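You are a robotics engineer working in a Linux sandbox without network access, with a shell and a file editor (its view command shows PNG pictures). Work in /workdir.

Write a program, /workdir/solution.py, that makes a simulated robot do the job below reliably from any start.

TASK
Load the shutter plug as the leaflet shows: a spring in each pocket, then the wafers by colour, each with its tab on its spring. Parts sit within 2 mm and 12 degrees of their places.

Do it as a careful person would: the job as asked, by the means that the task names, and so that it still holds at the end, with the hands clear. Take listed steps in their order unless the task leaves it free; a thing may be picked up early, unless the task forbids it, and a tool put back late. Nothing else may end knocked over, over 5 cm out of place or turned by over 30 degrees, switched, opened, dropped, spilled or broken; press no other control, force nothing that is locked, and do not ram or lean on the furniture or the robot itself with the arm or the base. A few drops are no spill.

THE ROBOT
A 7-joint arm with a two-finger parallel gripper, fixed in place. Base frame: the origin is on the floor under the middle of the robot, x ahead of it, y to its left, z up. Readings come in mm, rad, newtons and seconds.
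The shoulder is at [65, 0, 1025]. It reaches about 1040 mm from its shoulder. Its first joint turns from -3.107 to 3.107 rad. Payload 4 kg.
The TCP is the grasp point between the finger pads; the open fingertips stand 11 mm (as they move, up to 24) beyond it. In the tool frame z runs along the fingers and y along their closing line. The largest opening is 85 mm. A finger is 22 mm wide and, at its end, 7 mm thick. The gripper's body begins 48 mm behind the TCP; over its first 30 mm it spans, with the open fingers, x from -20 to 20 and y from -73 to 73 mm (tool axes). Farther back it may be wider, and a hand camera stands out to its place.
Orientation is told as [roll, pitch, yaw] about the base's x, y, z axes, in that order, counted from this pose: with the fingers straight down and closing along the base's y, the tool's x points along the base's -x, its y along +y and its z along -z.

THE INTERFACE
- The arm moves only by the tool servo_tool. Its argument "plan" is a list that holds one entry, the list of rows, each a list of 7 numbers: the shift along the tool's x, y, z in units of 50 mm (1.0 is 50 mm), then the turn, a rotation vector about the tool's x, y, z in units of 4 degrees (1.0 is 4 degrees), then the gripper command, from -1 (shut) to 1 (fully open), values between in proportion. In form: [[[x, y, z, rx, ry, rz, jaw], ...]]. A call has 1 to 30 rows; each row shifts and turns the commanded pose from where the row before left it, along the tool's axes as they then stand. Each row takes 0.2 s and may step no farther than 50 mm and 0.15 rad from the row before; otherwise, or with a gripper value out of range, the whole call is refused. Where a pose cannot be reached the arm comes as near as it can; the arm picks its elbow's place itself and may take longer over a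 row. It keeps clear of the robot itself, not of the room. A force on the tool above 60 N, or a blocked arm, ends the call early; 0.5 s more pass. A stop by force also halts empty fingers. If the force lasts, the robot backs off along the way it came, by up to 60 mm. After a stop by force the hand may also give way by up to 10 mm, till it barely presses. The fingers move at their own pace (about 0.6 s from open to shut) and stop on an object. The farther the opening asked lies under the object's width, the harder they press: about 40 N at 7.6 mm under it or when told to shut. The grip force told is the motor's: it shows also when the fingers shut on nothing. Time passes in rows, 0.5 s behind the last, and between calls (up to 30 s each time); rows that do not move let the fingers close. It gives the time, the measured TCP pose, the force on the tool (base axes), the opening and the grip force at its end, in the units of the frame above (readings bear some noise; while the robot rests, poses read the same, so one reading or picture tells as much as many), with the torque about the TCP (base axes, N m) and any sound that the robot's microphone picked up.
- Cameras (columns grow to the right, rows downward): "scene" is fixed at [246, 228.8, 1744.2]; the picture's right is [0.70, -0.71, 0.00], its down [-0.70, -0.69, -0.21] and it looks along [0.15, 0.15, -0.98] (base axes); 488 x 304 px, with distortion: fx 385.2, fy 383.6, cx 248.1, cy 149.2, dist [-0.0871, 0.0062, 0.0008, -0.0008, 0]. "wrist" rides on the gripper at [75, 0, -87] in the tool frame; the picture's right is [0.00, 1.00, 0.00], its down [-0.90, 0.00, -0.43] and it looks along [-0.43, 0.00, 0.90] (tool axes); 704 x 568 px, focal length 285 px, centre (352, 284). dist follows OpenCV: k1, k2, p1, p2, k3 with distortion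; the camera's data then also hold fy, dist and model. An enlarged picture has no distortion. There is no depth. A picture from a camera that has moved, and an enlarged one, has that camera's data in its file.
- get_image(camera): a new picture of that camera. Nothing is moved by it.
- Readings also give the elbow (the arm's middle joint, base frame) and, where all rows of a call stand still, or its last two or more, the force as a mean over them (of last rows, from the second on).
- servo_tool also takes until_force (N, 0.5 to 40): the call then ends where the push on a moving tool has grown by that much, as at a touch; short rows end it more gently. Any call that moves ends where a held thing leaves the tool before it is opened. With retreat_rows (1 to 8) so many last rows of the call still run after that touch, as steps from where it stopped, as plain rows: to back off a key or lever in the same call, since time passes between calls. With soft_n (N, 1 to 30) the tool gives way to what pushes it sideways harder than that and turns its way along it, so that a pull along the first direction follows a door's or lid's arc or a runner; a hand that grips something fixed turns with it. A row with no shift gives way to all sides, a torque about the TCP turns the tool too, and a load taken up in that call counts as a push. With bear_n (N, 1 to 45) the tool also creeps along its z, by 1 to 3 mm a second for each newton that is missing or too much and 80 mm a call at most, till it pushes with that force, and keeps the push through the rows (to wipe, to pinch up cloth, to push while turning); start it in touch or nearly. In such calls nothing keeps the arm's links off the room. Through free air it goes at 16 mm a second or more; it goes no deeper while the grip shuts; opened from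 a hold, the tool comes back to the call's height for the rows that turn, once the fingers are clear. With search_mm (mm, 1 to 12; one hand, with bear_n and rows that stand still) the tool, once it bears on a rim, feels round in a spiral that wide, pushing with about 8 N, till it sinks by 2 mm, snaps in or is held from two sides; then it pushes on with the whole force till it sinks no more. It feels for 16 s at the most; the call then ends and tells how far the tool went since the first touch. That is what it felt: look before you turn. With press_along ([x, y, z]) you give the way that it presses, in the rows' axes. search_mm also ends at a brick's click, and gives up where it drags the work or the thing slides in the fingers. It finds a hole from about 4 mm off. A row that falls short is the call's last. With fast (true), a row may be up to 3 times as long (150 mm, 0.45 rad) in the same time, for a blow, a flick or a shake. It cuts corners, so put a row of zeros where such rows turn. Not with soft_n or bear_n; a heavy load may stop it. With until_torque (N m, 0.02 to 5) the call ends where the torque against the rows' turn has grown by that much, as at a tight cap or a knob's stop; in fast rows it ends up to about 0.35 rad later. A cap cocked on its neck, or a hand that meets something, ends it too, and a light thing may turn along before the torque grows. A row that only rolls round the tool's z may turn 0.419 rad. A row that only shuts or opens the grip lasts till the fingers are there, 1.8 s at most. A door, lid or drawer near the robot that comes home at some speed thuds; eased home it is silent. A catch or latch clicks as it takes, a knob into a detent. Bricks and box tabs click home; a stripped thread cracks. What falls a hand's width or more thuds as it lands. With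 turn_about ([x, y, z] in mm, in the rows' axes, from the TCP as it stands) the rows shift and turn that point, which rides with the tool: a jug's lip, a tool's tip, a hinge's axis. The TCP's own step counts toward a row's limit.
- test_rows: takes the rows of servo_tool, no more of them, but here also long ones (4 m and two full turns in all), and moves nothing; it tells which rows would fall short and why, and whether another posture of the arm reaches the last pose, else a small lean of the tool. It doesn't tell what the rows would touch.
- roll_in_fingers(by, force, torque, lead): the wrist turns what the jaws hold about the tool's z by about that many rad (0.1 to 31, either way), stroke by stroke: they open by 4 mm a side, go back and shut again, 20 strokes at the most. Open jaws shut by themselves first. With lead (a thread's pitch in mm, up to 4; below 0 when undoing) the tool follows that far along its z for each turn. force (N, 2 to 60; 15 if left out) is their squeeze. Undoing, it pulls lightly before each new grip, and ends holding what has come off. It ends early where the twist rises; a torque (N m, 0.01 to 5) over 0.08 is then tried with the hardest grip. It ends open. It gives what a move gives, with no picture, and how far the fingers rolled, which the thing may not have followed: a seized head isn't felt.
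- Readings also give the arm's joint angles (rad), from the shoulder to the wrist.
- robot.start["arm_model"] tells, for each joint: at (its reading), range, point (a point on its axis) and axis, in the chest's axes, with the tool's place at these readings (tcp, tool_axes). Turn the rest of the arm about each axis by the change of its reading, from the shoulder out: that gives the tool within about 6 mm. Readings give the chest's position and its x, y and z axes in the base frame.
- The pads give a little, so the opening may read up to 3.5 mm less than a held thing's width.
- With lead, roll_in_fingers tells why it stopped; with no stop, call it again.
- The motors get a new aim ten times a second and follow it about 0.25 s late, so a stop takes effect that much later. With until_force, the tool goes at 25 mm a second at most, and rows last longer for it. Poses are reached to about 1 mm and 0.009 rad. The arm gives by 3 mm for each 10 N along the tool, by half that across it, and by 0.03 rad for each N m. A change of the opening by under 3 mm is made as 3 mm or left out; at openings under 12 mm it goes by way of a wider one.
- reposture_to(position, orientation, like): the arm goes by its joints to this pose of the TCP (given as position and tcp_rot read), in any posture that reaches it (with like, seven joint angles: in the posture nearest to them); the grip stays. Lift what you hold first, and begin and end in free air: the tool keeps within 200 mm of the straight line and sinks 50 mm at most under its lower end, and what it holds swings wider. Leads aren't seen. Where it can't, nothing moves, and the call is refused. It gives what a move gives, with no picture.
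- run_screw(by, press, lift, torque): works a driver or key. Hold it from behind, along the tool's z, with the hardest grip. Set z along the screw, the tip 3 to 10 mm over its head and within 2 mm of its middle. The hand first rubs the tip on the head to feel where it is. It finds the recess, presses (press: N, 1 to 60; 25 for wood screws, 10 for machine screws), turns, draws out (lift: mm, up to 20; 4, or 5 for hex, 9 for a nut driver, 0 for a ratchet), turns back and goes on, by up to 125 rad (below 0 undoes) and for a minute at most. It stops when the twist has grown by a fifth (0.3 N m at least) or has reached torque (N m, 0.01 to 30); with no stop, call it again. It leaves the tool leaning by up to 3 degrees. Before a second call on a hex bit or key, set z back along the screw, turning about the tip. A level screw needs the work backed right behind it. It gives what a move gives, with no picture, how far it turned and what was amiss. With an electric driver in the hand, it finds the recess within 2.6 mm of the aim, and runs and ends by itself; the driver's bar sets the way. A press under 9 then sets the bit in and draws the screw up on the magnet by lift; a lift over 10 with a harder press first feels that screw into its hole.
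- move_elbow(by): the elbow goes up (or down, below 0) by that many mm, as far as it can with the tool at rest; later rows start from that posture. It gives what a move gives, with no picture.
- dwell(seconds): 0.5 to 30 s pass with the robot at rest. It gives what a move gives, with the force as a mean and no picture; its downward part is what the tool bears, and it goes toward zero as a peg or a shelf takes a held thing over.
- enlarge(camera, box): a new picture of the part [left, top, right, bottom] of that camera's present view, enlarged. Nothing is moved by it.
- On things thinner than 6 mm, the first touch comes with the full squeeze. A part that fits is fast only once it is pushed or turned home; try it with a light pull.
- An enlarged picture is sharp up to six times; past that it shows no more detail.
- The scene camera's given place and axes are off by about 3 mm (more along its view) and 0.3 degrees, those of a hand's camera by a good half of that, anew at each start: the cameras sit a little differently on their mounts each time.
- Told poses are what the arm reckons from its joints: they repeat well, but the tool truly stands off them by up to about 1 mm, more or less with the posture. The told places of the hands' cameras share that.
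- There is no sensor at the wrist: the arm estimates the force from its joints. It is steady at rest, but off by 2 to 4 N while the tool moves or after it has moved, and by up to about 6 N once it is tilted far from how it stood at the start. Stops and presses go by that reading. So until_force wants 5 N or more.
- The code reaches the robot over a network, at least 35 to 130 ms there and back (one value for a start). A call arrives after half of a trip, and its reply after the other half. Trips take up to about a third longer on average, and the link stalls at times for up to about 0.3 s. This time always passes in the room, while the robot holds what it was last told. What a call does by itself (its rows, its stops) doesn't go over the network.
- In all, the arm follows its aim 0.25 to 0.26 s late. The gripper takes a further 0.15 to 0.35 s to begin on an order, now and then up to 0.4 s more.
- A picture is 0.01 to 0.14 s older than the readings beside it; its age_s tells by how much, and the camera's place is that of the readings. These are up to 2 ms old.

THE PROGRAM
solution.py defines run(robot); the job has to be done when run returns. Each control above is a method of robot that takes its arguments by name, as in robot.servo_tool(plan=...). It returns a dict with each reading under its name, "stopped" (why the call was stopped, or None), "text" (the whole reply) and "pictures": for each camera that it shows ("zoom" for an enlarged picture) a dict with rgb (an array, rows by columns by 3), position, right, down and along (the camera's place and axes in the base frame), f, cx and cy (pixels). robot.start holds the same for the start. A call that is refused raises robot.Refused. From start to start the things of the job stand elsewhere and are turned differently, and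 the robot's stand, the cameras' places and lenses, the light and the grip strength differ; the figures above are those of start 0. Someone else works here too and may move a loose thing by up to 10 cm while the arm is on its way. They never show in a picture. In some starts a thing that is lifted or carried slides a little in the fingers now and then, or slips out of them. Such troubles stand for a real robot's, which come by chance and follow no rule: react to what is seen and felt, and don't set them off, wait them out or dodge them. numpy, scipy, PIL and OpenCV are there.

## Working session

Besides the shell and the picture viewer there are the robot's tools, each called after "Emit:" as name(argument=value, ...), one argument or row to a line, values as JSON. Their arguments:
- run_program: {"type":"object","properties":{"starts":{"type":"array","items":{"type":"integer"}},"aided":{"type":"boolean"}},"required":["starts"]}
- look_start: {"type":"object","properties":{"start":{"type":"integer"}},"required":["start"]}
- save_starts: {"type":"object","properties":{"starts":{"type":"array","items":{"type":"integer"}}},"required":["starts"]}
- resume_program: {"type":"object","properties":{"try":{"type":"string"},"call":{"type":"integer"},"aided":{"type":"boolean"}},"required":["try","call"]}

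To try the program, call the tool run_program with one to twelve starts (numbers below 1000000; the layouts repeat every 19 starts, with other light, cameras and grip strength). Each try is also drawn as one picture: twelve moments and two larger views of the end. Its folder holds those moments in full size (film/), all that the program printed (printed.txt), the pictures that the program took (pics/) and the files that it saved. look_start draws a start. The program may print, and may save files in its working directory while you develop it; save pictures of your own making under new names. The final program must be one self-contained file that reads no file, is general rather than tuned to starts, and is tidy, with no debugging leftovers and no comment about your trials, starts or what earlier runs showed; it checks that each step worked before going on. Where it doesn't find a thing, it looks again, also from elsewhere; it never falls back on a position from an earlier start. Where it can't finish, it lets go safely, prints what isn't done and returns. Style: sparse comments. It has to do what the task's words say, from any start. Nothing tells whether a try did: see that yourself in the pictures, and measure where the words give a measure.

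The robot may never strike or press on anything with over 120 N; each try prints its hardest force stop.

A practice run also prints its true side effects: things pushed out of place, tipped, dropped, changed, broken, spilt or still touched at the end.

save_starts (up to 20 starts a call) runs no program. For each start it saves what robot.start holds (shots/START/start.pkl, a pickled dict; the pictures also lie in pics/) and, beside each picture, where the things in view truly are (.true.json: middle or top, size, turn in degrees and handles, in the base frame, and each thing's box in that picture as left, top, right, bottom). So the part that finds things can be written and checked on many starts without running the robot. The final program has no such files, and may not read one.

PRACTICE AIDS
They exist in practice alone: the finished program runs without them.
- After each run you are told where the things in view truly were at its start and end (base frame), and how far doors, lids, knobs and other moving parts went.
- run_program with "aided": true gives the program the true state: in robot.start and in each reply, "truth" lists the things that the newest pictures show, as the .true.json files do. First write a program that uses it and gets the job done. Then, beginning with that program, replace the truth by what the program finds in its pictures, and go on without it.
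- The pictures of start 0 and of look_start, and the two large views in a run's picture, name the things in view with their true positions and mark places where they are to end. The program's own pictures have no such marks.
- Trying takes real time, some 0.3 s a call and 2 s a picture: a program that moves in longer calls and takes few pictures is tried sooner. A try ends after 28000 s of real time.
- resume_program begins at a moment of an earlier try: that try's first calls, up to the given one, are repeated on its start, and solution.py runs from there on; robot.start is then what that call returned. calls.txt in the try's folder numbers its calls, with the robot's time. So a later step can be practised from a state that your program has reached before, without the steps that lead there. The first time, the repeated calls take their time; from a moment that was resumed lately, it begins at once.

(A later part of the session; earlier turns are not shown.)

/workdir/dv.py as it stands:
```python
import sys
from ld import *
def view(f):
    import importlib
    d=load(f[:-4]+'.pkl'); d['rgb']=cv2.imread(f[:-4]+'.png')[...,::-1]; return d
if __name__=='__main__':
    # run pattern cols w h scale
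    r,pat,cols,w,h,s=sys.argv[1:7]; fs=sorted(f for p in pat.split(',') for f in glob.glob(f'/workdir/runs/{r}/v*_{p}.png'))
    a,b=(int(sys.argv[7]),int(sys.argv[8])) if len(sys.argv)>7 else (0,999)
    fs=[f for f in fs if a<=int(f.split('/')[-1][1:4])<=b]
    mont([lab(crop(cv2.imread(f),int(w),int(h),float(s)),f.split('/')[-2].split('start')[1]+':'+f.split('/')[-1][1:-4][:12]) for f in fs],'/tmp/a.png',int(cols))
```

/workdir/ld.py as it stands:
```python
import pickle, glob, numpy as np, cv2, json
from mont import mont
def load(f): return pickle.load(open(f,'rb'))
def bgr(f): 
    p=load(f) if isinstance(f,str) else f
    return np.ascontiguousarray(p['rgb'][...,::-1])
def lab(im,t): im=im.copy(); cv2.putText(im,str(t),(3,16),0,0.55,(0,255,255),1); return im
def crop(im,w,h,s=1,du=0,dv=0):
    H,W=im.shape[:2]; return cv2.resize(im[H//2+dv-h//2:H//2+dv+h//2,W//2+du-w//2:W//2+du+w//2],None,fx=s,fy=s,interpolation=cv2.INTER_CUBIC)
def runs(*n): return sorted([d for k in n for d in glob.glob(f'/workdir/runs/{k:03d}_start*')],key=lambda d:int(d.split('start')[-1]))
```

```bash
cd /workdir && cat src/b_see.py
```

```text
class Map:
    """A picture laid flat on the level plane through centre; its axes are turned by yaw."""

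    def __init__(self, view, centre, yaw, half, res):
        self.centre, self.axes, self.res = np.array(centre, float), rz(yaw)[:, :2], res
        self.mid = np.round(np.broadcast_to(half, 2) / res)
        cols, rows = np.meshgrid(np.arange(2 * self.mid[0] + 1), np.arange(2 * self.mid[1] + 1))
        self.points = self.place(np.stack([cols, rows], -1))
        shrink = res * view.f[0] / np.linalg.norm(self.centre - view.at)
        self.rgb = view.sample(self.points, blur(view.rgb, 0.4 * shrink) if shrink > 1.3 else None)
        self.grey = self.rgb.mean(2)
        self.seen = view.inside(self.points)

    def place(self, cell):
        return self.centre + (np.asarray(cell) - self.mid) * self.res @ self.axes.T

    def away(self, point):
        return np.linalg.norm((self.points - point)[..., :2], axis=-1)

    def disc(self, width):
        return cv2.getStructuringElement(cv2.MORPH_ELLIPSE, (int(width / self.res) | 1,) * 2)

    def wider_than(self, mask, width):
        return cv2.morphologyEx(mask.astype(np.uint8), cv2.MORPH_OPEN, self.disc(width)) > 0


def warmth(rgb):
    return np.log((rgb[..., 0] + 4) / (rgb[..., 2] + 4))


def peaks(score, least, apart, most=40):
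    """Local maxima as (score, [column, row]), the best first."""
    score, found = score.copy(), []
    while len(found) < most:
        _, top, _, cell = cv2.minMaxLoc(score)
        if top < least:
            break
        found.append((top, np.array(cell, float)))
        cv2.circle(score, cell, int(apart), -1e9, -1)
    return found


def turned(shape, deg, half, res):
    """A square template of shape(x, y), turned by deg."""
    t = np.arange(-round(half / res), round(half / res) + 1) * res
    x, y = np.meshgrid(t, t)
    c, s = np.cos(np.radians(deg)), np.sin(np.radians(deg))
    return shape(c * x + s * y, c * y - s * x).astype(np.float32)


def best_turn(img, shape, angles, half, res, allowed=None):
    """(score, cell, angle) where the turned template answers most strongly."""
    best = (-np.inf, None, None)
    for deg in angles:
        score = cv2.filter2D(img, -1, turned(shape, deg, half, res), borderType=cv2.BORDER_REPLICATE)
        _, top, _, cell = cv2.minMaxLoc(score, None if allowed is None else allowed.astype(np.uint8))
        if top > best[0]:
            best = (top, np.array(cell, float), deg)
    return best


def contrast(inner, outer):
    """A template that gives the mean over inner less the mean over the rest of outer."""
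    rest = outer & ~inner
    return inner / inner.sum() - rest / rest.sum()


def blue_spots(view, bench):
    """Places that may be the plug's blue end, the nearest to the robot first."""
    flat = Map(view, np.append(view.at[:2], bench + 45), 0, 450, 1.5)
    blue = (warmth(flat.rgb) < -0.55) & (flat.rgb[..., 2] > 45) & flat.seen
    count, _, stats, cells = cv2.connectedComponentsWithStats(blue.astype(np.uint8))
    spots = [flat.place(cells[k]) for k in range(1, count) if 40 < stats[k, cv2.CC_STAT_AREA] * flat.res ** 2 < 600]
    return sorted(spots, key=np.linalg.norm)


def slot_pattern(x, y):
    holes = np.zeros(x.shape, bool)
    for slot in range(6):
        dx = x - (slot - 2.5) * PITCH
        holes |= (abs(dx) < 1.3) & (abs(y) < 6) | (np.hypot(dx, y - side_of(slot) * POCKET_Y) < 2.3)
    return contrast(holes, (abs(x) < 21) & (abs(y) < 10.5))


def rough_plug(view, ring):
    """Centre and yaw of the slot pattern beside the blue end."""
    flat = Map(view, ring, 0, 60, 0.4)
    _, cell, yaw = best_turn(-np.log(flat.grey + 12), slot_pattern, range(0, 180, 3), 24, flat.res,
                             abs(flat.away(ring) - 26) < 10)
    centre = flat.place(cell)
    if (centre - ring) @ rz(yaw)[:, 0] < 0:
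        yaw -= 180
    return centre - 9 * UP, yaw


class Wood:
    """Tells the bench top from the things on it by its colour."""

    def __init__(self, rgb):
        warm = warmth(rgb)
        wood = warm > np.percentile(warm, 70) - 0.2
        self.warm, self.grey = np.median(warm[wood]), np.median(rgb.mean(-1)[wood])

    def level(self, flat):
        """The bench's brightness in this picture."""
        wood = (abs(warmth(flat.rgb) - self.warm) < 0.15) & (flat.grey > 0.5 * self.grey) & flat.seen
        return np.median(flat.grey[wood]) if wood.mean() > 0.03 else self.grey

    def other(self, flat):
        rgb = blur(flat.rgb, 0.8)
        return ((warmth(rgb) < self.warm - 0.27) | (rgb.mean(2) < 0.4 * self.level(flat))) & flat.seen

    def dark(self, flat):
        return self.other(flat) & (flat.grey < 0.85 * self.level(flat))

    def paper(self, flat):
        paper = (warmth(flat.rgb) < self.warm - 0.2) & (flat.grey > 1.15 * self.level(flat)) & flat.seen
        return flat.wider_than(paper, 13)


def wire(flat, wood):
    """How much each cell stands out as fine bright wire."""
    return cv2.morphologyEx(blur(flat.rgb[..., 2], 0.6), cv2.MORPH_TOPHAT, flat.disc(1.7)) / wood.grey


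def spring_spots(view, bench, wood):
    """(score, place) of what may be springs on the bench."""
    middle = view.lift(view.at + view.ray(np.array(view.grey.shape[::-1]) / 2), bench + 8)
    flat = Map(view, middle, 0, 0.68 * (view.at[2] - bench) * 704 / view.f[0], 0.33)
    glints, paper = blur(wire(flat, wood), 1.3 / flat.res) * view.inside(flat.points, 8), wood.paper(flat)
    spots = [(score, flat.place(cell)) for score, cell in peaks(glints, 0.04, 10 / flat.res, 25)]
    return [(score, spot) for score, spot in spots if paper[(flat.away(spot) < 35) & flat.seen].mean() < 0.08]


def ring_at(view, near, reach):
    """Centre of the coil seen end-on at the height of near, and how clearly it shows."""
    flat = Map(view, near, 0, reach + 4, 0.08)
    img = np.log(blur(flat.rgb[..., 2], 0.8) + 12)
    shape = lambda x, y: contrast(abs(np.hypot(x, y) - 1.8) < 0.27, abs(np.hypot(x, y) - 1.8) < 0.85)
    _, cell, _ = best_turn(img, shape, [0], 2.8, flat.res, flat.away(near) < reach)
    a = np.radians(np.arange(0, 360, 10))
    band = lambda *radii: np.mean([map_coordinates(img, cell[::-1, None] + r / flat.res * np.array(
        [np.sin(a), np.cos(a)]), order=1) for r in radii], axis=0)
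    rise = band(1.65, 1.8, 1.95) - (band(0.9, 1.1) + band(2.4, 2.6)) / 2
    return flat.place(cell), np.percentile(rise, 25)


def coil_at(view, near, reach, wood):
    """Centre and yaw of a spring that lies on its side, and how clearly it shows."""
    flat = Map(view, near, 0, reach + 9, 0.15)
    shape = lambda x, y: contrast((abs(x) < 5.5) & (abs(y) < 2.1), (abs(x) < 7.5) & (abs(y) < 4.1))
    score, cell, yaw = best_turn(wire(flat, wood).clip(0, 0.2), shape, range(0, 180, 3), 8.6, flat.res,
                                 flat.away(near) < reach)
    return flat.place(cell), yaw, score


def spring_at(view, floor, reach, wood):
    """(middle of its top, None) of a standing spring, (middle, yaw) of a lying one, or None."""
    top, clear = ring_at(view, floor + SPRING_TOP * UP, reach)
    middle, yaw, score = coil_at(view, floor + 2 * UP, reach, wood)
    log('ring', top, round(clear, 2), 'coil', middle, yaw, round(score, 3))  #D
    if clear > 0.3:
        return top, None
    return (middle, yaw) if score > 0.06 else None


def height_of(view, point, other_view, other_point):
    """The height at which two lines of sight pass each other."""
    rays = np.array([point - view.at, other_view.at - other_point]).T
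    return (view.at + rays[:, 0] * np.linalg.lstsq(rays, other_view.at - view.at, rcond=None)[0][0])[2]


def pocket_shine(view, top):
    """How bright a ring in a pocket's mouth is beside the plug round it."""
    flat = Map(view, top, 0, 8, 0.1)
    img = np.log(flat.grey + 12)
    a = np.radians(np.arange(0, 360, 10))
    cells = np.mgrid[-8:9, -8:9].reshape(2, -1, 1) + flat.mid[0] + 1.8 / flat.res * np.array([[np.sin(a)], [np.cos(a)]])
    return np.percentile(map_coordinates(img, cells, order=1), 25, axis=1).max() - np.median(img)


def pocket_states(view, tops):
    """For each pocket: 'empty', 'filled', or 'perched' for a spring that has not sunk in."""
    rings = [ring_at(view, top, 3) for top in tops]
    offsets = np.array([ring - top for (ring, _), top in zip(rings, tops)])
    seen = np.array([clear > 0.17 for _, clear in rings])
    shift = np.median(offsets[seen], axis=0) if seen.sum() > 2 else np.zeros(3)
    log('pockets', np.array([pocket_shine(view, top + shift) for top in tops]), np.array([r[1] for r in rings]), np.linalg.norm(offsets - shift, axis=1))  #D
    return ['empty' if pocket_shine(view, top + shift) < -0.3 else 'filled' if np.linalg.norm(off - shift) < 1.3
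            else 'perched' for top, off in zip(tops, offsets)]


def room_map(flat, things):
    """Gives the distance of points from the nearest thing in a map; below 0 inside one."""
    room = flat.res * (distance_transform_edt(~things) - distance_transform_edt(things))
    if not things.any():
        room[:] = 99
    cell = lambda points: ((points - flat.centre) @ flat.axes / flat.res + flat.mid)[..., ::-1].T
    return lambda points: map_coordinates(room, cell(np.atleast_2d(points)), order=1, mode='nearest')


def leaflet_area(flat, wood):
    """The part of a map that the standing leaflet covers."""
    paper = wood.paper(flat).astype(np.uint8)
    area = np.zeros_like(paper)
    paper[flat.points[..., :2] @ unit(flat.centre[:2]) < np.linalg.norm(flat.centre[:2])] = 0
    if paper.any():
        cv2.fillConvexPoly(area, cv2.convexHull(cv2.findNonZero(paper)), 1)
    return area > 0


def front_edge(flat):
    """The y, in the map's axes, at which the bench ends toward the robot."""
    rows = np.percentile(flat.grey[:int(flat.mid[1])], 70, axis=1)
    return (gaussian_filter1d(rows, 1.5, order=1).argmax() - flat.mid[1]) * flat.res


RACK_HEIGHT, RACK_PITCH, WAFER_TOP = 19.0, 28.0, 34.0


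def rack_shape(x, y):
    ends = contrast((abs(abs(x) - 76) < 10) & (abs(y) < 18), (abs(abs(x) - 81) < 15) & (abs(y) < 28))
    return (ends + contrast((abs(x) < 86) & (abs(y) < 18), (abs(x) < 96) & (abs(y) < 28))) / 2


def find_rack(view, near, wood):
    """Centre of the top and yaw of the long dark wafer rack, or None."""
    flat = Map(view, near, 0, 330, 2.0)
    dark = cv2.morphologyEx(wood.dark(flat).astype(np.uint8), cv2.MORPH_CLOSE, flat.disc(18)).astype(np.float32)
    on_bench = blur((flat.seen & ~wood.other(flat)).astype(np.float32), 60 / flat.res) > 0.4
    _, cell, yaw = best_turn(dark, rack_shape, range(0, 180, 4), 101, flat.res, on_bench)
    score, cell, yaw = best_turn(dark, rack_shape, np.arange(yaw - 3, yaw + 3.1), 101, flat.res,
                                 flat.away(flat.place(cell)) < 15)
    return (flat.place(cell), yaw, score) if score > 0.62 else None


def metal_of(rgb, neutral):
    """Names a wafer's colour, given a grey thing's colour in the same light."""
    r, g, b = np.log((np.asarray(rgb) + 3) / (np.asarray(neutral) + 3))
    if r - b < 0.35:
        return 'steel'
    return 'copper' if r - g > 0.45 * (r - b) else 'brass'


def wafer_from_above(view, near, yaw):
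    """The wafer that stands in the rack near a place: (top's middle, yaw, side of its tab, metal) or None."""
    flat = Map(view, near, yaw, 20, 0.2)
    neutral = np.median(flat.rgb[flat.away(near) < 10], axis=0)
    bright = np.log((flat.rgb + 8) / (neutral + 8)).max(2).clip(0, 0.4)
    shape = lambda x, y: contrast((abs(x) < 1) & (abs(y) < 7), (abs(x) < 2.2) & (abs(y) < 8.3))
    score, cell, turn = best_turn(bright, shape, range(-12, 13, 2), 9, flat.res,
                                  (blur(bright, 4 / flat.res) < 0.15) & (flat.away(near) < 10))
    if score < 0.15:
        return None
    rows = [(s, y, -s, 0) for s in (-1, 1) for y in np.arange(-6.5, 6.6, 0.5)]
    rows = np.array(rows + [(x, s * 7.0, 0, -s) for s in (-1, 1) for x in np.arange(-0.6, 0.61, 0.15)])
    points, steps = np.insert(rows[:, :2], 2, -1.5, axis=1), np.insert(rows[:, 2:], 2, 0, axis=1)
    x, share = fit_edges(view, lambda x: (points @ rz(x[3]).T + x[:3], steps @ rz(x[3]).T),
                         [*flat.place(cell), yaw + turn], 0, np.array([0, 0, 30, 0]), view.rgb.max(2))
    if share < 0.3:
        return None
    centre, yaw = x[:3], x[3]
    # The tab shifts the outline toward one edge of the rack.
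    probes = np.array([[(u, s * 17.6, RACK_HEIGHT - WAFER_TOP) for u in range(-8, 9)] for s in (1, -1)])
    probes = probes @ rz(yaw).T + centre
    beyond = abs(np.median(warmth(view.sample(probes)), axis=1) - warmth(neutral)) > 0.25
    tab = np.sign((np.where(beyond, 1, -1) * view.inside(probes).all(1)) @ [1, -1])
    top = Map(view, centre, yaw, (0.6, 6.6), 0.1).rgb.reshape(-1, 3)
    top = np.median(top[np.argsort(top.max(1))[:len(top) // 2]], axis=0)
    return centre - tab * 1.3 * rz(yaw)[:, 1], yaw, tab, metal_of(top, neutral), dict(score=score, share=share, top=top, neutral=neutral)


def wafer_from_side(view, top, R, reach):
    """Fits a standing wafer seen edge-on, R's x pointing to the camera; gives its top's middle and the share."""
    rows = [(x, s, 0.3, 0, -s) for s in (-1, 1) for x in np.arange(-5, 5.1, 0.5)]
    rows = np.array(rows + [(s * 5.7, y, 1.2, -s, 0) for s in (-1, 1) for y in np.arange(-0.6, 0.61, 0.06)])
    points, steps = rows[:, :3] @ R.T, rows[:, 3:] @ R[:, :2].T
    found, share = fit_edges(view, lambda x: (points + view.lift(x, top[2]), steps), top, reach, 0.01, view.rgb.max(2))
    return view.lift(found, top[2]), share


def tab_shine(view, tops):
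    """How bright each spring's middle is beside the plug: dark in an open coil, bright under a tab."""
    shift = np.median([ring_at(view, top, 1.6)[0] - top for top in tops], axis=0)
    plug = np.median(Map(view, np.mean(tops, axis=0), 0, 10, 0.3).grey)
    return [np.percentile(Map(view, top + shift, 0, 0.9, 0.1).rgb.max(2), 65) / plug for top in tops]
```

```bash
cd /workdir && ls runs/ | tail -15; ls runs/028_start1 | head -100; sed -n '/^wafer/,$p' runs/028_start1/log.txt | cut -c1-200; diff src_026/d_job.py src/d_job.py | tail -150
```

```text
027_start10
027_start14
027_start16
028_start1
028_start10
028_start11
028_start12
028_start13
028_start14
028_start15
028_start17
028_start2
028_start3
028_start6
028_start9
calls.txt
film
film.png
log.txt
pics
printed.txt
solution.py
v001_find_plug.pkl
v001_find_plug.png
v002_find_plug.pkl
v002_find_plug.png
v003_over.pkl
v003_over.png
v004_plug.pkl
v004_plug.png
v005_plug.pkl
v005_plug.png
v006_check.pkl
v006_check.png
v007_tile.pkl
v007_tile.png
v008_sight.pkl
v008_sight.png
v009_held.pkl
v009_held.png
v010_check.pkl
v010_check.png
v011_tile.pkl
v011_tile.png
v012_tile.pkl
v012_tile.png
v013_sight.pkl
v013_sight.png
v014_held.pkl
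v014_held.png
v015_check.pkl
v015_check.png
v016_sight.pkl
v016_sight.png
v017_held.pkl
v017_held.png
v018_check.pkl
v018_check.png
v019_tile.pkl
v019_tile.png
v020_sight.pkl
v020_sight.png
v021_held.pkl
v021_held.png
v022_check.pkl
v022_check.png
v023_sight.pkl
v023_sight.png
v024_missed.pkl
v024_missed.png
v025_tile.pkl
v025_tile.png
v026_check.pkl
v026_check.png
v027_sight.pkl
v027_sight.png
v028_held.pkl
v028_held.png
v029_check.pkl
v029_check.png
v030_sight.pkl
v030_sight.png
v031_over.pkl
v031_over.png
v032_sight.pkl
v032_sight.png
v033_flat.pkl
v033_flat.png
v034_missed.pkl
v034_missed.png
v035_tile.pkl
v035_tile.png
v036_check.pkl
v036_check.png
v037_sight.pkl
v037_sight.png
v038_over.pkl
v038_over.png
v039_sight.pkl
v039_sight.png
v040_flat.pkl
v040_flat.png
v041_down.pkl
v041_down.png
v042_sight.pkl
v042_sight.png
v043_corner.pkl
v043_corner.png
v044_corner.pkl
v044_corner.png
v045_corner.pkl
v045_corner.png
v046_missed.pkl
v046_missed.png
v047_tile.pkl
wafer 0 (array([477.15, 304.19, 773.75]), -64.25526326530384, 1, 'brass', {'score': 0.3516503572463989, 'share': 0.9722222222222222, 'top': array([190.14, 148.4 ,  58.24], dtype=float32), 'neutral': a
      [v067_wafer t=567.1]
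wafer 1 (array([488.89, 279.28, 773.74]), -64.58185330783755, 1, 'brass', {'score': 0.3478575348854065, 'share': 1.0, 'top': array([167.22, 129.9 ,  50.25], dtype=float32), 'neutral': array([80.09, 77
      [v068_wafer t=568.4]
wafer 2 (array([500.85, 253.77, 773.74]), -64.48600997414461, 1, 'steel', {'score': 0.3456915616989136, 'share': 0.875, 'top': array([157.83, 157.87, 154.21], dtype=float32), 'neutral': array([88.06, 
      [v069_wafer t=569.8]
wafer 3 (array([512.75, 228.55, 773.74]), -64.6082759363634, 1, 'steel', {'score': 0.3505909740924835, 'share': 0.875, 'top': array([148.07, 148.22, 145.  ], dtype=float32), 'neutral': array([81.76, 7
      [v070_wafer t=571.1]
wafer 4 (array([524.8 , 203.18, 773.74]), -64.56792299667103, 1, 'copper', {'score': 0.3493141233921051, 'share': 1.0, 'top': array([169.  ,  85.41,  47.  ], dtype=float32), 'neutral': array([80.68, 7
      [v071_pre t=573.1]
side [-0.17  0.19 -0.  ] 1.0
lower 8 -0.4 [521.3 201.4 793.1] [1.0, 0.7, -1.4]
lower 8 -0.0 [521.8 201.5 785.5] [-0.6, 0.1, -0.1]
held [ 3.19  0.   33.77] 1.9
      [v072_wheld t=587.6]
follow [ 0.27 -0.16 -0.03] 0.7777777777777778
slot 0 0 0 [-16.32  -0.4   16.98]
lower 4 -0.1 [445.3 433.4 822.4] [0.5, -1.5, 0.0]
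lower 3 0.2 [445.4 433.4 819.7] [0.0, -1.2, -0.8]
lower 3 0.1 [445.6 433.6 816.6] [-0.2, -0.7, -1.8]
lower 2 0.0 [445.7 433.6 814.6] [0.1, -0.6, -1.6]
lower 3 0.9 [445.8 433.7 812.5] [1.4, -0.7, 0.7]
release [-15.96   0.3    2.98]
      [v073_wrel t=600.5]
      [v074_wcheck t=604.6]
touch 0.0 [444.8 433.8 825.2] [0.7, -1.0, -0.5]
touch 0.4 [444.8 433.5 823.6] [1.3, 0.0, -1.0]
touch 0.3 [444.9 433.7 821.5] [1.9, -1.2, -0.7]
touch 0.5 [444.9 433.7 819.7] [1.6, -0.9, -1.2]
touch 0.3 [445.1 433.7 817.5] [1.6, -1.0, -0.4]
touch 0.4 [444.8 433.  815.6] [2.4, -0.6, -0.4]
touch 0.2 [445.1 433.1 813.4] [2.3, -0.4, -0.8]
touch 0.4 [444.9 432.8 811.6] [2.4, -0.6, -0.4]
touch 1.4 [445.3 433.3 810.6] [2.4, -0.7, 1.9]
pressed -2.149082159800969
      [v075_slots t=621.7]
tabs [1.26 1.15 1.26 1.17 1.26 1.01]
      [v076_end t=626.0]
real time 423.78863978385925
---
>     def reseat_spring(self, slot):
>         """Feels for a spring that stands out of its pocket and, if there is one, puts it in anew."""
>         arm, offset = self.arm, np.array([7.5, 0, TIP])
>         mouth = self.place((slot - 2.5) * PITCH, side_of(slot) * POCKET_Y, PLUG_R + 0.7)
>         arm.jaw = jaw_for(AJAR)
>         self.move(mouth + 16 * UP, offset, self.yaw)
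>         arm.align(offset, mouth + 12 * UP)
>         arm.lower(6, 3, 3)
>         self.held = offset + [0, 0, 7]
>         arm.grip(0)
>         arm.shift(0, 0, -15, 5, 0)
>         log('perched', slot, arm.gap)  #D
>         if arm.gap > 2:
>             self.seat_spring(slot, self.held)
>         else:
>             self.felt.add(slot)
> 
>     def next_spring(self):
>         """Loads one more spring; False when all are in."""
>         states = self.pockets()
>         empty = [slot for slot in SPRING_ORDER if states[slot] == 'empty']
>         perched = [slot for slot in SPRING_ORDER if states[slot] == 'perched' and slot not in self.felt]
>         if perched:
>             self.reseat_spring(perched[0])
>         elif empty:
>             self.felt.discard(empty[0])
>             self.seat_spring(empty[0], self.fetch_spring(len(empty)))
>         return bool(perched or empty)
> 
>     def repeat(self, step, after_miss, what):
>         """Repeats a step till it finds nothing left to do."""
>         misses = 0
>         while misses < 14 and self.arm.reply['t'] < 3000:
339,341c374,378
<                 states = self.pockets()
<                 empty = [slot for slot in SPRING_ORDER if states[slot] == 'empty']
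<                 if not empty:
---
>                 if self.missed is not None:
>                     self.recover()
>                     after_miss(self.missed)
>                     self.missed = None
>                 if not step():
343d379
<                 self.seat_spring(empty[0], self.fetch_spring(len(empty)))
345,346c381,386
<                 self.survey(self.recover(miss))
<         raise Unfinished('not all springs are in their pockets')
---
>                 print('Trying again:', miss)
>                 log('MISSED', miss, self.arm.p, self.arm.gap, self.arm.reply['joint angles'])  #D
>                 misses += 1
>                 if self.missed is None:
>                     self.missed = self.arm.p
>         raise Unfinished(f'not all {what} are in')
348,352c388,391
<     def recover(self, miss):
<         """Backs off after a miss and puts down what is still held; gives the place where a part may lie."""
<         arm, place = self.arm, self.arm.p
<         log('MISSED', miss, arm.p, arm.gap)  #D
<         arm.go(arm.p + 25 * UP)
---
>     def recover(self):
>         """Backs off after a miss and puts down what is still held."""
>         arm = self.arm
>         arm.go(within_reach(arm.p + 25 * UP, arm.R, REACH + 10))
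355,357c394,396
<             place, heading = self.free_place()
<             self.set_down(place, self.held, heading)
<         return place
---
>             self.missed, heading = self.free_place()
>             self.set_down(self.missed, self.held, heading)
>         arm.unwind()
419c458,459
<         goal = lambda: self.place((slot - 2.5) * PITCH, 0, 17.5)
---
>         goal = lambda: self.place((slot - 2.5) * PITCH, -0.3 * side_of(slot), 17.5)
>         tips = lambda: arm.at([0, 0, TIP])[2] - self.plug[2]
427c467
<             if arm.lower(4, 3, 3, 3):
---
>             if arm.lower(4, 3, 3) and arm.lower(2, round(tips() - 2.3 - self.lowest)) or tips() < self.lowest + 0.8:
440c480
<         """Brings the shut fingertips down to where the top of a seated wafer is, in case it has stuck on its way."""
---
>         """Brings the shut fingertips down on the wafer: that frees it if it has stuck, and tells its height."""
444d483
<         gap = lambda: arm.at([0, 0, TIP])[2] - self.plug[2] - WAFER_SEAT
446,455c485,493
<             way = int(round(gap() - 0.5))
<             if way < 1 or arm.lower(*[3] * (way // 3), *[1] * (way % 3)):
<                 break
<             log('stuck', gap())  #D
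<             arm.shift(0, 0, -3)
<         log('pressed', gap())  #D
<         stuck = gap() > 1.6
<         arm.shift(0, 0, -20, 5, 0)
<         if stuck:
<             raise Unfinished('a wafer sticks in its slot')
---
>             arm.touch((0, 0, 2), 22)
>             top = arm.at([0, 0, TIP])[2] - self.plug[2]
>             log('pressed', top - WAFER_SEAT)  #D
>             if top < WAFER_SEAT + 2.2:
>                 self.lowest = top
>                 return arm.shift(0, 0, -20, 5, 0)
>             log('stuck', top)  #D
>             arm.shift(0, 0, -4)
>         raise Unfinished('a wafer sticks in its slot')
466,478c504,513
<     def load_wafers(self):
<         self.measure_plug(self.yaw - 90, 20)
<         for _ in range(20):
<             try:
<                 filled = self.slots()
<                 if all(filled):
<                     return
<                 slot = filled.index(False)
<                 self.seat_wafer(slot, self.fetch_wafer(slot))
<             except Missed as miss:
<                 self.recover(miss)
<                 self.rack, self.metals = None, {}
<         raise Unfinished('not all wafers are in their slots')
---
>     def next_wafer(self):
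>         """Loads one more wafer; False when all are in."""
>         filled = self.slots()
>         if not all(filled):
>             slot = filled.index(False)
>             self.seat_wafer(slot, self.fetch_wafer(slot))
>         return not all(filled)
> 
>     def forget_rack(self, place):
>         self.rack, self.metals = None, {}
484,485c519,521
<         self.load_springs()
<         self.load_wafers()
---
>         self.repeat(self.next_spring, self.survey, 'springs')
>         self.measure_plug(self.yaw - 90, 20)
>         self.repeat(self.next_wafer, self.forget_rack, 'wafers')
495c531,534
<     job.arm.go(job.arm.p + 100 * UP)
---
>     try:
>         job.arm.go(job.arm.p + 100 * UP)
>     except Missed:
>         pass
```

```bash
cd /workdir && python3 dv.py '028_start1' wheld,wrel,wcheck,slots,end 3 704 568 0.8 60 99
```

```text
(no output)
```

View /tmp/a.png

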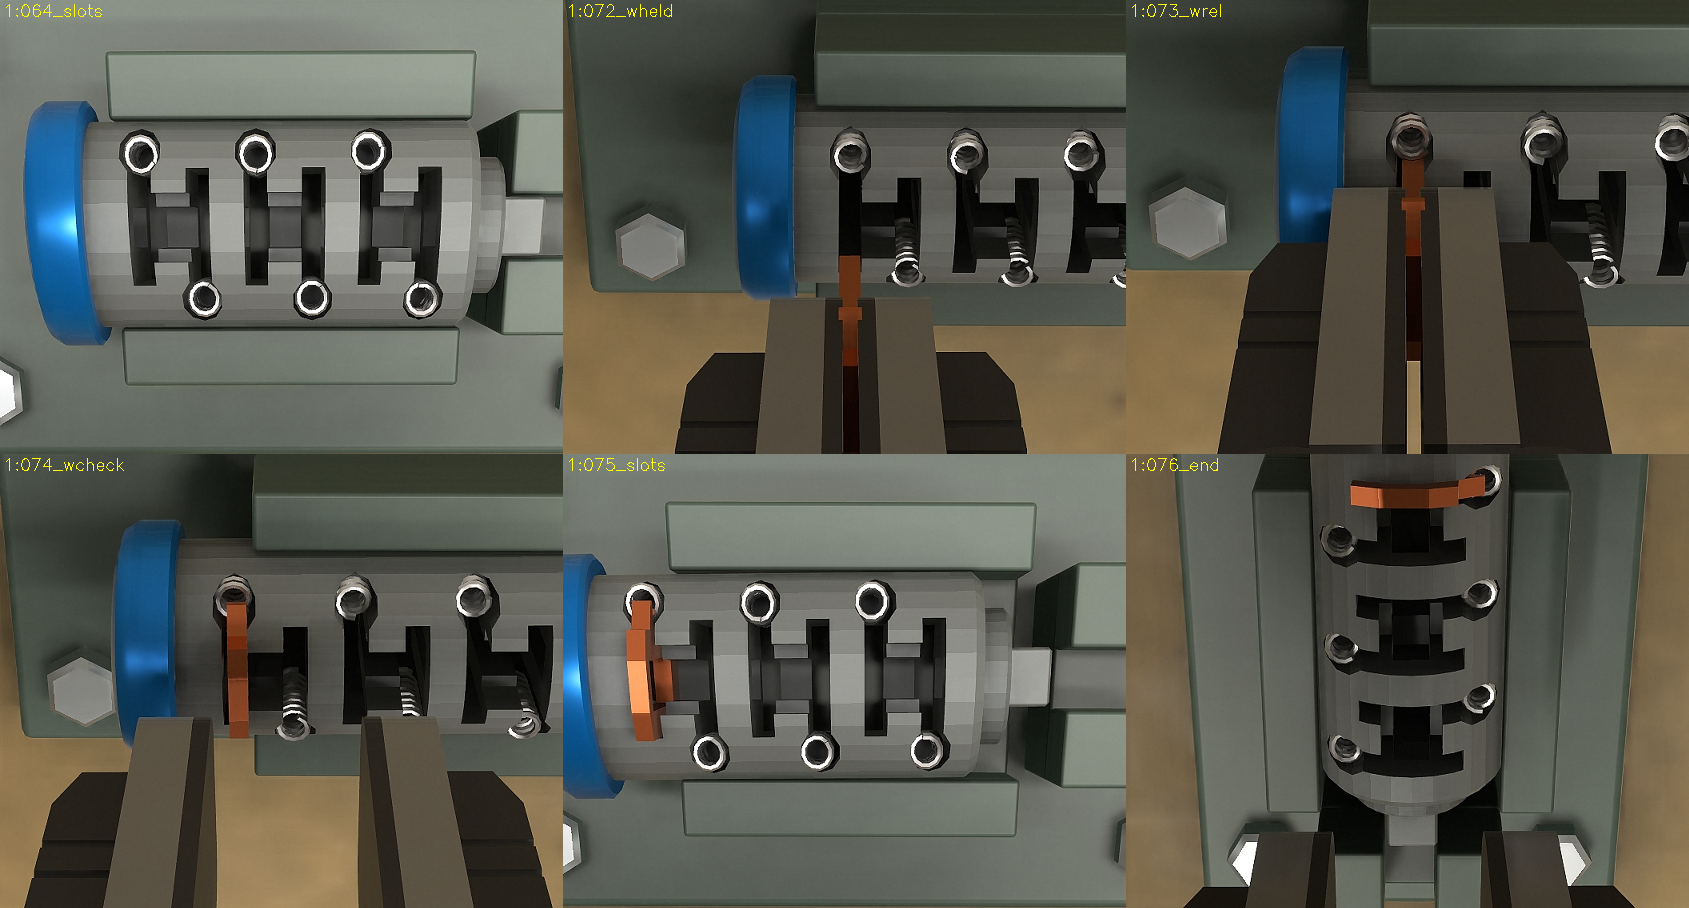

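```bash
cd /workdir && sed -n '/^wafer/,$p' runs/028_start17/log.txt | cut -c1-200 | grep -v "^touch" | head -80; ls runs/028_start17 | grep png | tail -30; python3 dv.py '028_start17' wafer,pre,missed,over 4 704 568 0.6 30 99
```

```text
wafer 0 (array([609.3 , 324.1 , 774.07]), -25.220233152765044, 1, 'brass', {'score': 0.3236360549926758, 'share': 0.7916666666666666, 'top': array([160.78, 128.19,  46.69], dtype=float32), 'neutral': 
      [v034_wafer t=300.6]
wafer 1 (array([634.26, 312.01, 774.06]), -26.118415587476687, 1, 'brass', {'score': 0.3339102864265442, 'share': 0.6666666666666666, 'top': array([146.23, 115.8 ,  41.47], dtype=float32), 'neutral': 
      [v035_wafer t=302.0]
wafer 2 (array([659.5 , 299.65, 774.06]), -25.52302581045688, 1, 'steel', {'score': 0.3371002972126007, 'share': 0.6666666666666666, 'top': array([125.42, 128.17, 121.02], dtype=float32), 'neutral': a
      [v036_wafer t=303.4]
wafer 3 (array([684.69, 287.4 , 774.06]), -26.1360516316375, 1, 'steel', {'score': 0.3411164879798889, 'share': 0.6805555555555556, 'top': array([125.77, 128.89, 121.92], dtype=float32), 'neutral': ar
      [v037_wafer t=304.7]
wafer 4 (array([709.84, 274.74, 774.06]), -25.993908848665725, 1, 'copper', {'score': 0.3369927704334259, 'share': 0.6527777777777778, 'top': array([137.45,  69.68,  35.89], dtype=float32), 'neutral':
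      [v038_pre t=306.7]
side [-0.13  0.    0.  ] 0.9642857142857143
lower 8 -0.4 [707.9 270.9 793.5] [0.4, -1.2, -0.3]
lower 8 0.0 [708.  270.9 785.9] [0.9, -1.4, 1.5]
held [ 4.2  -0.   33.84] 1.9
   STOP 324.3 stopped in row 4: the held thing left the tool; the commanded pose is now the measured one [694.7, 281.3, 870.8] 0.0
Trying again: stopped in row 4: the held thing left the tool; the commanded pose is now the measured one
MISSED stopped in row 4: the held thing left the tool; the commanded pose is now the measured one [694.7 281.3 870.8] 0.0 [0.466, 1.126, 0.218, 0.529, -0.195, 1.496, 0.737]
      [v039_missed t=325.4]
      [v040_slots t=328.2]
tabs [0.51 0.39 0.38 0.41 0.4  0.46]
      [v041_over t=330.9]
rack (array([670.7 , 295.67, 759.07]), 154.0, 0.8960777521133423)
      [v042_wafer t=333.6]
wafer 0 (array([608.96, 324.42, 774.06]), -25.370740547294705, 1, 'brass', {'score': 0.32360461354255676, 'share': 0.6944444444444444, 'top': array([152.73, 121.79,  44.2 ], dtype=float32), 'neutral':
      [v043_wafer t=335.0]
wafer 1 (array([634.12, 311.75, 774.06]), -25.69267037510438, 1, 'brass', {'score': 0.3332013785839081, 'share': 0.6388888888888888, 'top': array([147.01, 117.15,  42.12], dtype=float32), 'neutral': a
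      [v044_wafer t=336.3]
wafer 2 (array([659.39, 299.48, 774.06]), -26.144240356075283, 1, 'steel', {'score': 0.33924436569213867, 'share': 0.6944444444444444, 'top': array([130.81, 133.77, 126.9 ], dtype=float32), 'neutral':
      [v045_wafer t=337.7]
wafer 3 (array([684.92, 290.76, 774.06]), -29.388795665856385, 1, 'steel', {'score': 0.19847962260246277, 'share': 0.5138888888888888, 'top': array([112.89, 115.11, 106.38], dtype=float32), 'neutral':
      [v046_wafer t=339.0]
wafer 4 None
      [v047_wafer t=340.3]
wafer 5 (array([734.73, 262.92, 774.06]), -26.013570356154556, 1, 'copper', {'score': 0.3397923409938812, 'share': 0.5138888888888888, 'top': array([140.98,  71.31,  36.14], dtype=float32), 'neutral':
      [v048_pre t=342.4]
side [-0.25  0.45  0.  ] 1.0
lower 8 0.3 [733.3 258.7 794.6] [1.3, -0.7, 3.5]
lower 8 0.4 [733.5 258.6 786.7] [-0.6, -1.9, 0.2]
held [ 4.18 -0.   34.64] 1.9
      [v049_wheld t=362.2]
follow [-0.21 -0.17 -0.01] 0.707936507936508
slot 0 0 0 [-16.37  -0.3   18.18]
lower 4 -0.4 [515.8 433.1 824.5] [-1.8, -3.2, 2.6]
lower 3 -0.4 [515.6 433.2 821.5] [0.9, -3.9, 0.1]
lower 3 -0.7 [515.8 433.4 818.2] [1.0, -1.0, 2.0]
lower 2 0.2 [515.3 432.8 816.4] [0.4, -1.0, 0.9]
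lower 4 0.7 [515.6 433.3 812.9] [-0.1, -2.2, 1.7]
release [-16.44   0.12   2.19]
      [v050_wrel t=372.8]
      [v051_wcheck t=376.8]
pressed -0.6665635437418587
      [v052_slots t=393.9]
tabs [1.27 1.07 1.29 1.11 1.29 1.17]
      [v053_end t=398.2]
real time 283.38657808303833
v024_tile.png
v025_tile.png
v026_sight.png
v027_held.png
v028_check.png
v029_plug.png
v030_plug.png
v031_slots.png
v032_over.png
v033_wafer.png
v034_wafer.png
v035_wafer.png
v036_wafer.png
v037_wafer.png
v038_pre.png
v039_missed.png
v040_slots.png
v041_over.png
v042_wafer.png
v043_wafer.png
v044_wafer.png
v045_wafer.png
v046_wafer.png
v047_wafer.png
v048_pre.png
v049_wheld.png
v050_wrel.png
v051_wcheck.png
v052_slots.png
v053_end.png
```

View /tmp/a.png

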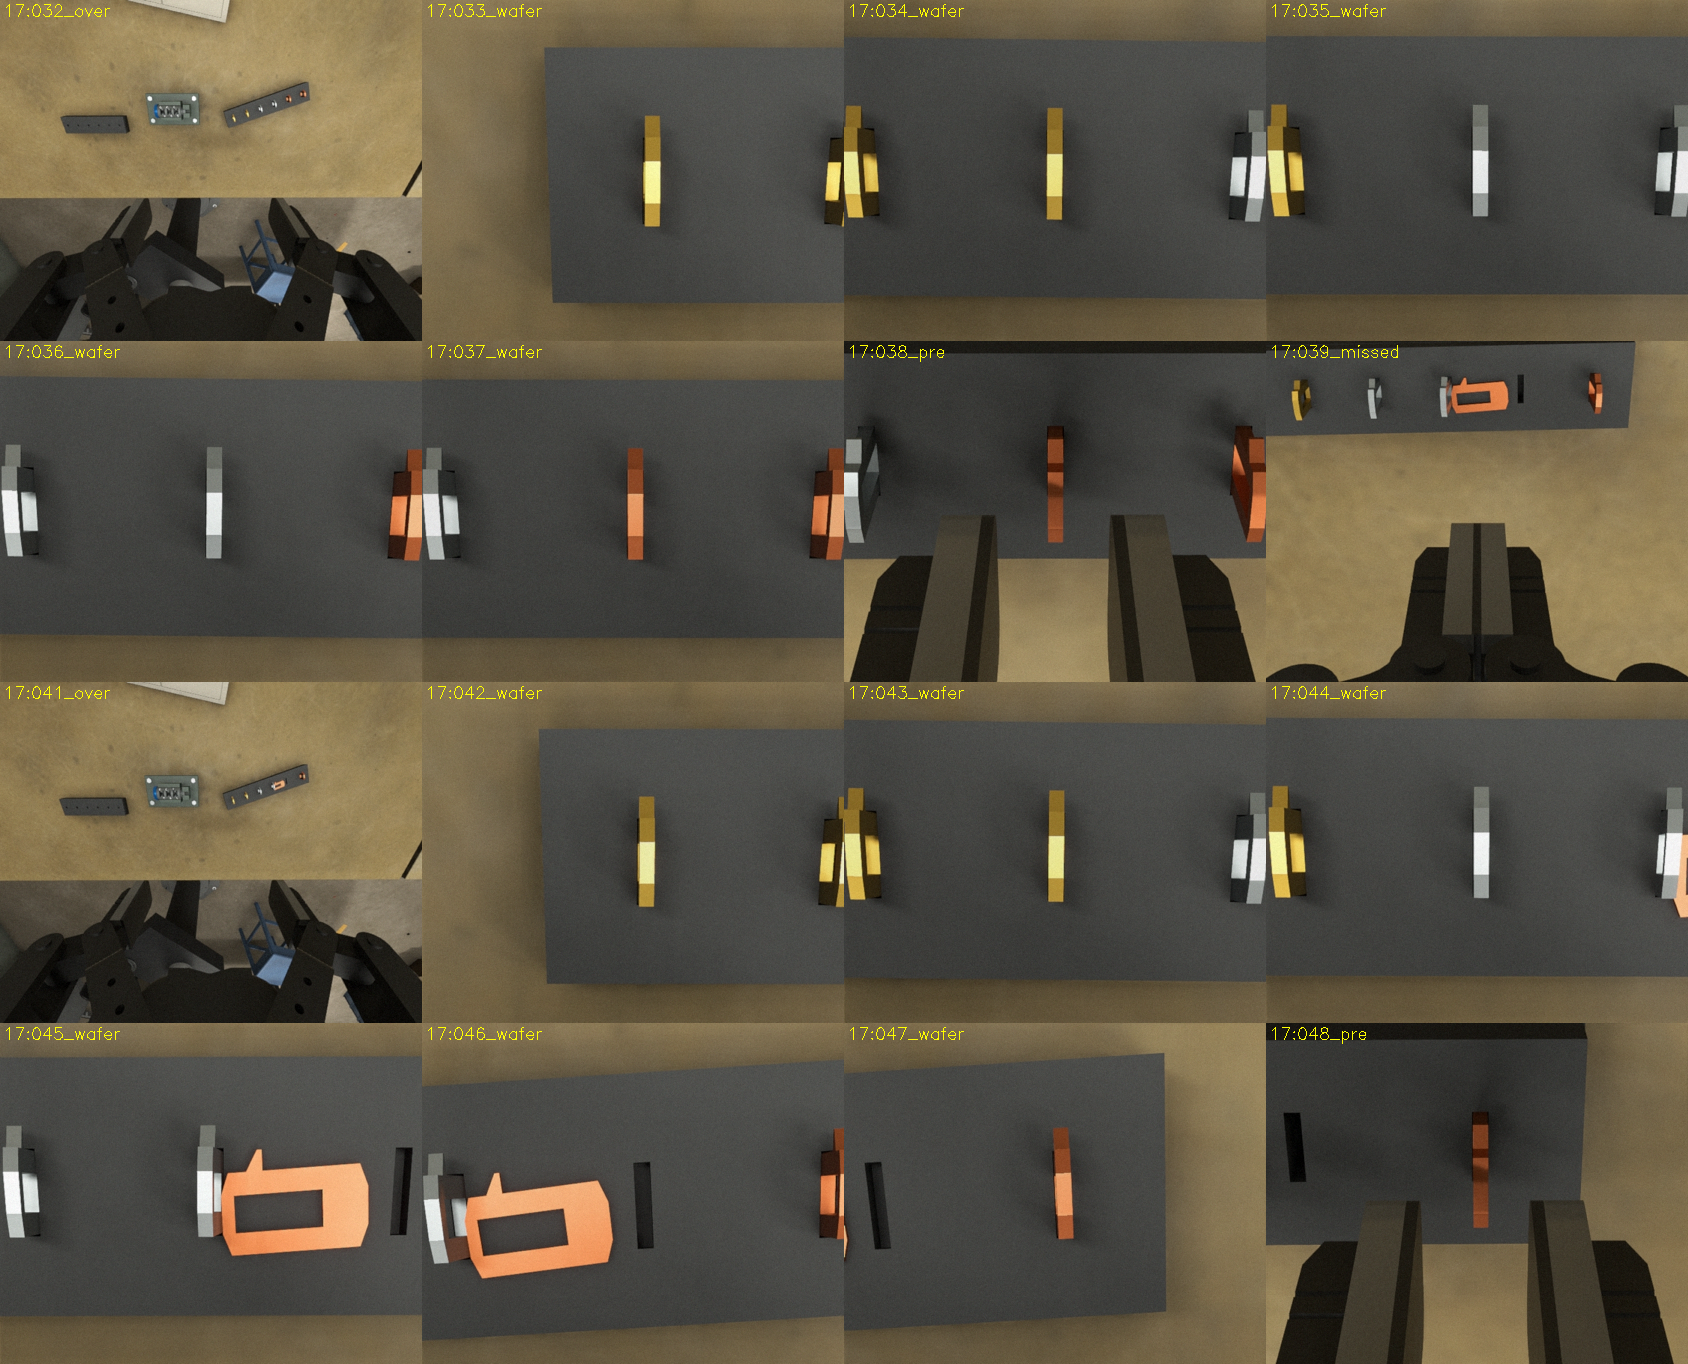

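```bash
cd /workdir && for f in runs/0{1,2}*/log.txt; do grep -B12 -E "left the tool; the commanded pose is now the measured one \[" $f | grep -E "STOP|^held|^flat held|^corner held|^\s+\[v|^lower" | tail -40 | grep -B3 STOP | sed "s|^|${f:5:12} |" | cut -c1-190; done | head -150
```

```text
020_start10/ lower 3 0.2 [596.4 295.9 793.9] [0.4, 1.2, -1.2]
020_start10/ held [ 6.08  0.   40.95] 2.0
020_start10/       [v045_wlift t=360.4]
020_start10/    STOP 366.4 stopped in row 26: the held thing left the tool; the commanded pose is now the measured one [485.7, 389.4, 871.1] 0.0
020_start10/ --
020_start10/ lower 7 0.2 [630.3 249.9 797.1] [0.5, 0.9, 1.5]
020_start10/ lower 3 0.3 [630.5 249.8 794.2] [0.5, 1.3, 0.7]
020_start10/ held [ 5.84 -0.   41.25] 2.0
020_start10/    STOP 428.9 stopped in row 5: the held thing left the tool; the commanded pose is now the measured one [630.7, 250.2, 809.6] 0.0
020_start10/ --
020_start10/ lower 7 -0.3 [650.5 230.4 796.2] [0.4, 1.1, 0.1]
020_start10/ lower 3 -0.3 [650.8 230.6 793.2] [0.0, -0.7, -0.9]
020_start10/ held [ 5.82 -0.   40.26] 2.0
020_start10/    STOP 445.9 stopped in row 5: the held thing left the tool; the commanded pose is now the measured one [650.6, 230.7, 806.8] 0.0
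020_start10/ --
020_start10/ lower 3 0.1 [632.8 252.4 793.7] [-0.6, 4.4, 1.8]
020_start10/ held [ 5.95 -0.   40.71] 2.0
020_start10/       [v075_wlift t=501.7]
020_start10/    STOP 504.2 stopped in row 8: the held thing left the tool; the commanded pose is now the measured one [487.8, 386.0, 839.4] 0.0
021_start10/ lower 3 4.0 [590.1 289.3 795.1] [1.3, 1.2, 8.0]
021_start10/       [v012_wafer t=85.6]
021_start10/       [v013_w0 t=103.3]
021_start10/    STOP 110.8 stopped in row 12: the held thing left the tool; the commanded pose is now the measured one [596.9, 290.3, 871.3] 0.0
021_start10/       [v014_wafer t=114.3]
021_start10/       [v015_w0 t=132.0]
021_start10/    STOP 134.2 stopped in row 8: the held thing left the tool; the commanded pose is now the measured one [580.6, 302.0, 871.4] 0.0
021_start8/l lower 3 1.8 [592.4 315.7 800.2] [2.0, 1.0, 4.4]
021_start8/l       [v034_wafer t=386.2]
021_start8/l       [v035_w0 t=398.4]
021_start8/l    STOP 409.1 stopped in row 8: the held thing left the tool; the commanded pose is now the measured one [619.1, 307.9, 810.8] 0.0
023_start10/       [v032_w1 t=425.4]
023_start10/       [v033_look_down t=432.9]
023_start10/       [v034_w0 t=452.9]
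023_start10/    STOP 464.5 stopped in row 21: the held thing left the tool; the commanded pose is now the measured one [690.7, 187.2, 828.8] 0.0
023_start13/       [v029_w0 t=355.2]
023_start13/       [v030_w1 t=373.8]
023_start13/       [v031_w1 t=393.3]
023_start13/    STOP 401.5 stopped in row 3: the held thing left the tool; the commanded pose is now the measured one [573.0, 207.2, 828.1] 0.0
023_start8/l       [v009_w0 t=37.3]
023_start8/l       [v010_w1 t=55.9]
023_start8/l       [v011_w1 t=74.5]
023_start8/l    STOP 88.1 stopped in row 4: the held thing left the tool; the commanded pose is now the measured one [453.6, 212.0, 830.6] 0.0
023_start8/l --
023_start8/l       [v023_w0 t=272.0]
023_start8/l       [v024_w1 t=290.6]
023_start8/l       [v025_w1 t=309.2]
023_start8/l    STOP 313.8 stopped in row 20: the held thing left the tool; the commanded pose is now the measured one [544.8, 243.2, 829.4] 0.0
024_start10/ lower 6 -0.2 [368.6 349.  781.4] [2.5, 2.6, 0.8]
024_start10/ lower 10 -0.8 [368.4 348.6 770.8] [0.1, 2.3, 1.3]
024_start10/ held [ 7.43  0.   29.74] 4.0
024_start10/    STOP 234.1 stopped in row 3: the held thing left the tool; the commanded pose is now the measured one [368.3, 349.0, 841.7] 0.0
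024_start2/l lower 6 -0.1 [336.6 514.4 780.8] [-1.3, 0.2, -0.5]
024_start2/l lower 10 -0.3 [336.7 514.7 770.6] [-1.2, 1.0, 0.1]
024_start2/l held [ 6.84  0.   29.92] 4.0
024_start2/l    STOP 257.9 stopped in row 1: the held thing left the tool; the commanded pose is now the measured one [337.0, 514.3, 805.1] 0.0
025_start0/l       [v039_corner t=386.4]
025_start0/l       [v040_corner t=388.6]
025_start0/l corner held 3.9
025_start0/l    STOP 392.7 stopped in row 8: the held thing left the tool; the commanded pose is now the measured one [388.3, 361.3, 790.5] 0.0
026_start10/ lower 6 0.5 [261.5 486.  782. ] [-0.3, 2.4, -0.2]
026_start10/ lower 10 0.2 [261.5 486.2 771.7] [0.5, 3.0, 0.9]
026_start10/ held [ 7.3   0.   30.65] 4.0
026_start10/    STOP 194.8 stopped in row 5: the held thing left the tool; the commanded pose is now the measured one [307.8, 464.9, 841.8] 0.0
026_start16/       [v075_corner t=504.6]
026_start16/       [v076_corner t=507.2]
026_start16/ corner held 4.0
026_start16/    STOP 512.1 stopped in row 10: the held thing left the tool; the commanded pose is now the measured one [427.3, 322.6, 790.7] 0.0
027_start1/l lower 6 -0.4 [231.5 473.2 779.9] [-0.2, -1.3, -1.3]
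027_start1/l lower 10 -0.0 [231.7 473.  770.3] [0.1, -1.9, -0.9]
027_start1/l held [ 7.37  0.   30.5 ] 4.1
027_start1/l    STOP 371.9 stopped in row 12: the held thing left the tool; the commanded pose is now the measured one [295.1, 427.6, 1041.3] 0.0
028_start1/l lower 6 -0.3 [341.9 438.1 780. ] [0.0, -1.1, -1.1]
028_start1/l lower 10 -0.5 [341.8 438.1 769.8] [0.3, -0.9, -0.9]
028_start1/l held [ 7.82 -0.   30.08] 4.1
028_start1/l    STOP 217.3 stopped in row 1: the held thing left the tool; the commanded pose is now the measured one [341.3, 438.4, 792.5] 0.0
028_start1/l --
028_start1/l lower 7 0.2 [348.2 442.2 769.2] [0.4, -1.3, -0.7]
028_start1/l       [v033_flat t=298.4]
028_start1/l flat held 11.1 [-0.15  0.67  0.26]
028_start1/l    STOP 305.8 stopped in row 16: the held thing left the tool; the commanded pose is now the measured one [383.5, 363.3, 870.2] 5.5
028_start1/l --
028_start1/l       [v044_corner t=391.2]
028_start1/l       [v045_corner t=393.7]
028_start1/l corner held 4.1
028_start1/l    STOP 395.5 stopped in row 7: the held thing left the tool; the commanded pose is now the measured one [368.8, 358.9, 782.8] 0.0
028_start10/ lower 6 -0.0 [320.8 397.8 781.9] [0.6, 2.2, 1.7]
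028_start10/ lower 10 0.1 [320.5 397.8 772. ] [-0.2, 2.1, -0.8]
028_start10/ held [ 7.5   0.   30.94] 4.0
028_start10/    STOP 263.9 stopped in row 4: the held thing left the tool; the commanded pose is now the measured one [322.2, 396.7, 841.1] 0.0
028_start13/ lower 6 0.0 [191.6 484.8 779.7] [0.3, -0.5, 0.7]
028_start13/ lower 10 -0.5 [191.5 484.3 769.2] [-0.3, -1.1, 1.2]
028_start13/ held [ 7.65  0.   29.81] 4.1
028_start13/    STOP 174.6 stopped in row 7: the held thing left the tool; the commanded pose is now the measured one [320.1, 427.0, 839.6] 0.0
028_start15/ lower 8 -0.2 [467.4 139.6 794.2] [1.2, 0.3, 1.5]
028_start15/ lower 8 -0.4 [467.1 139.3 786. ] [1.1, -0.1, 1.1]
028_start15/ held [ 3.92 -0.   34.11] 2.0
028_start15/    STOP 332.8 stopped in row 5: the held thing left the tool; the commanded pose is now the measured one [467.5, 139.4, 801.3] 0.0
028_start17/ lower 8 -0.4 [707.9 270.9 793.5] [0.4, -1.2, -0.3]
028_start17/ lower 8 0.0 [708.  270.9 785.9] [0.9, -1.4, 1.5]
028_start17/ held [ 4.2  -0.   33.84] 1.9
028_start17/    STOP 324.3 stopped in row 4: the held thing left the tool; the commanded pose is now the measured one [694.7, 281.3, 870.8] 0.0
028_start3/l lower 6 -0.1 [361.9 556.7 781.1] [0.5, 0.0, 1.6]
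028_start3/l lower 10 -0.8 [361.9 556.8 770.4] [-0.3, -0.4, 1.9]
028_start3/l held [ 7.35 -0.   30.44] 4.0
028_start3/l    STOP 176.4 stopped in row 3: the held thing left the tool; the commanded pose is now the measured one [361.9, 556.8, 786.3] 0.0
```

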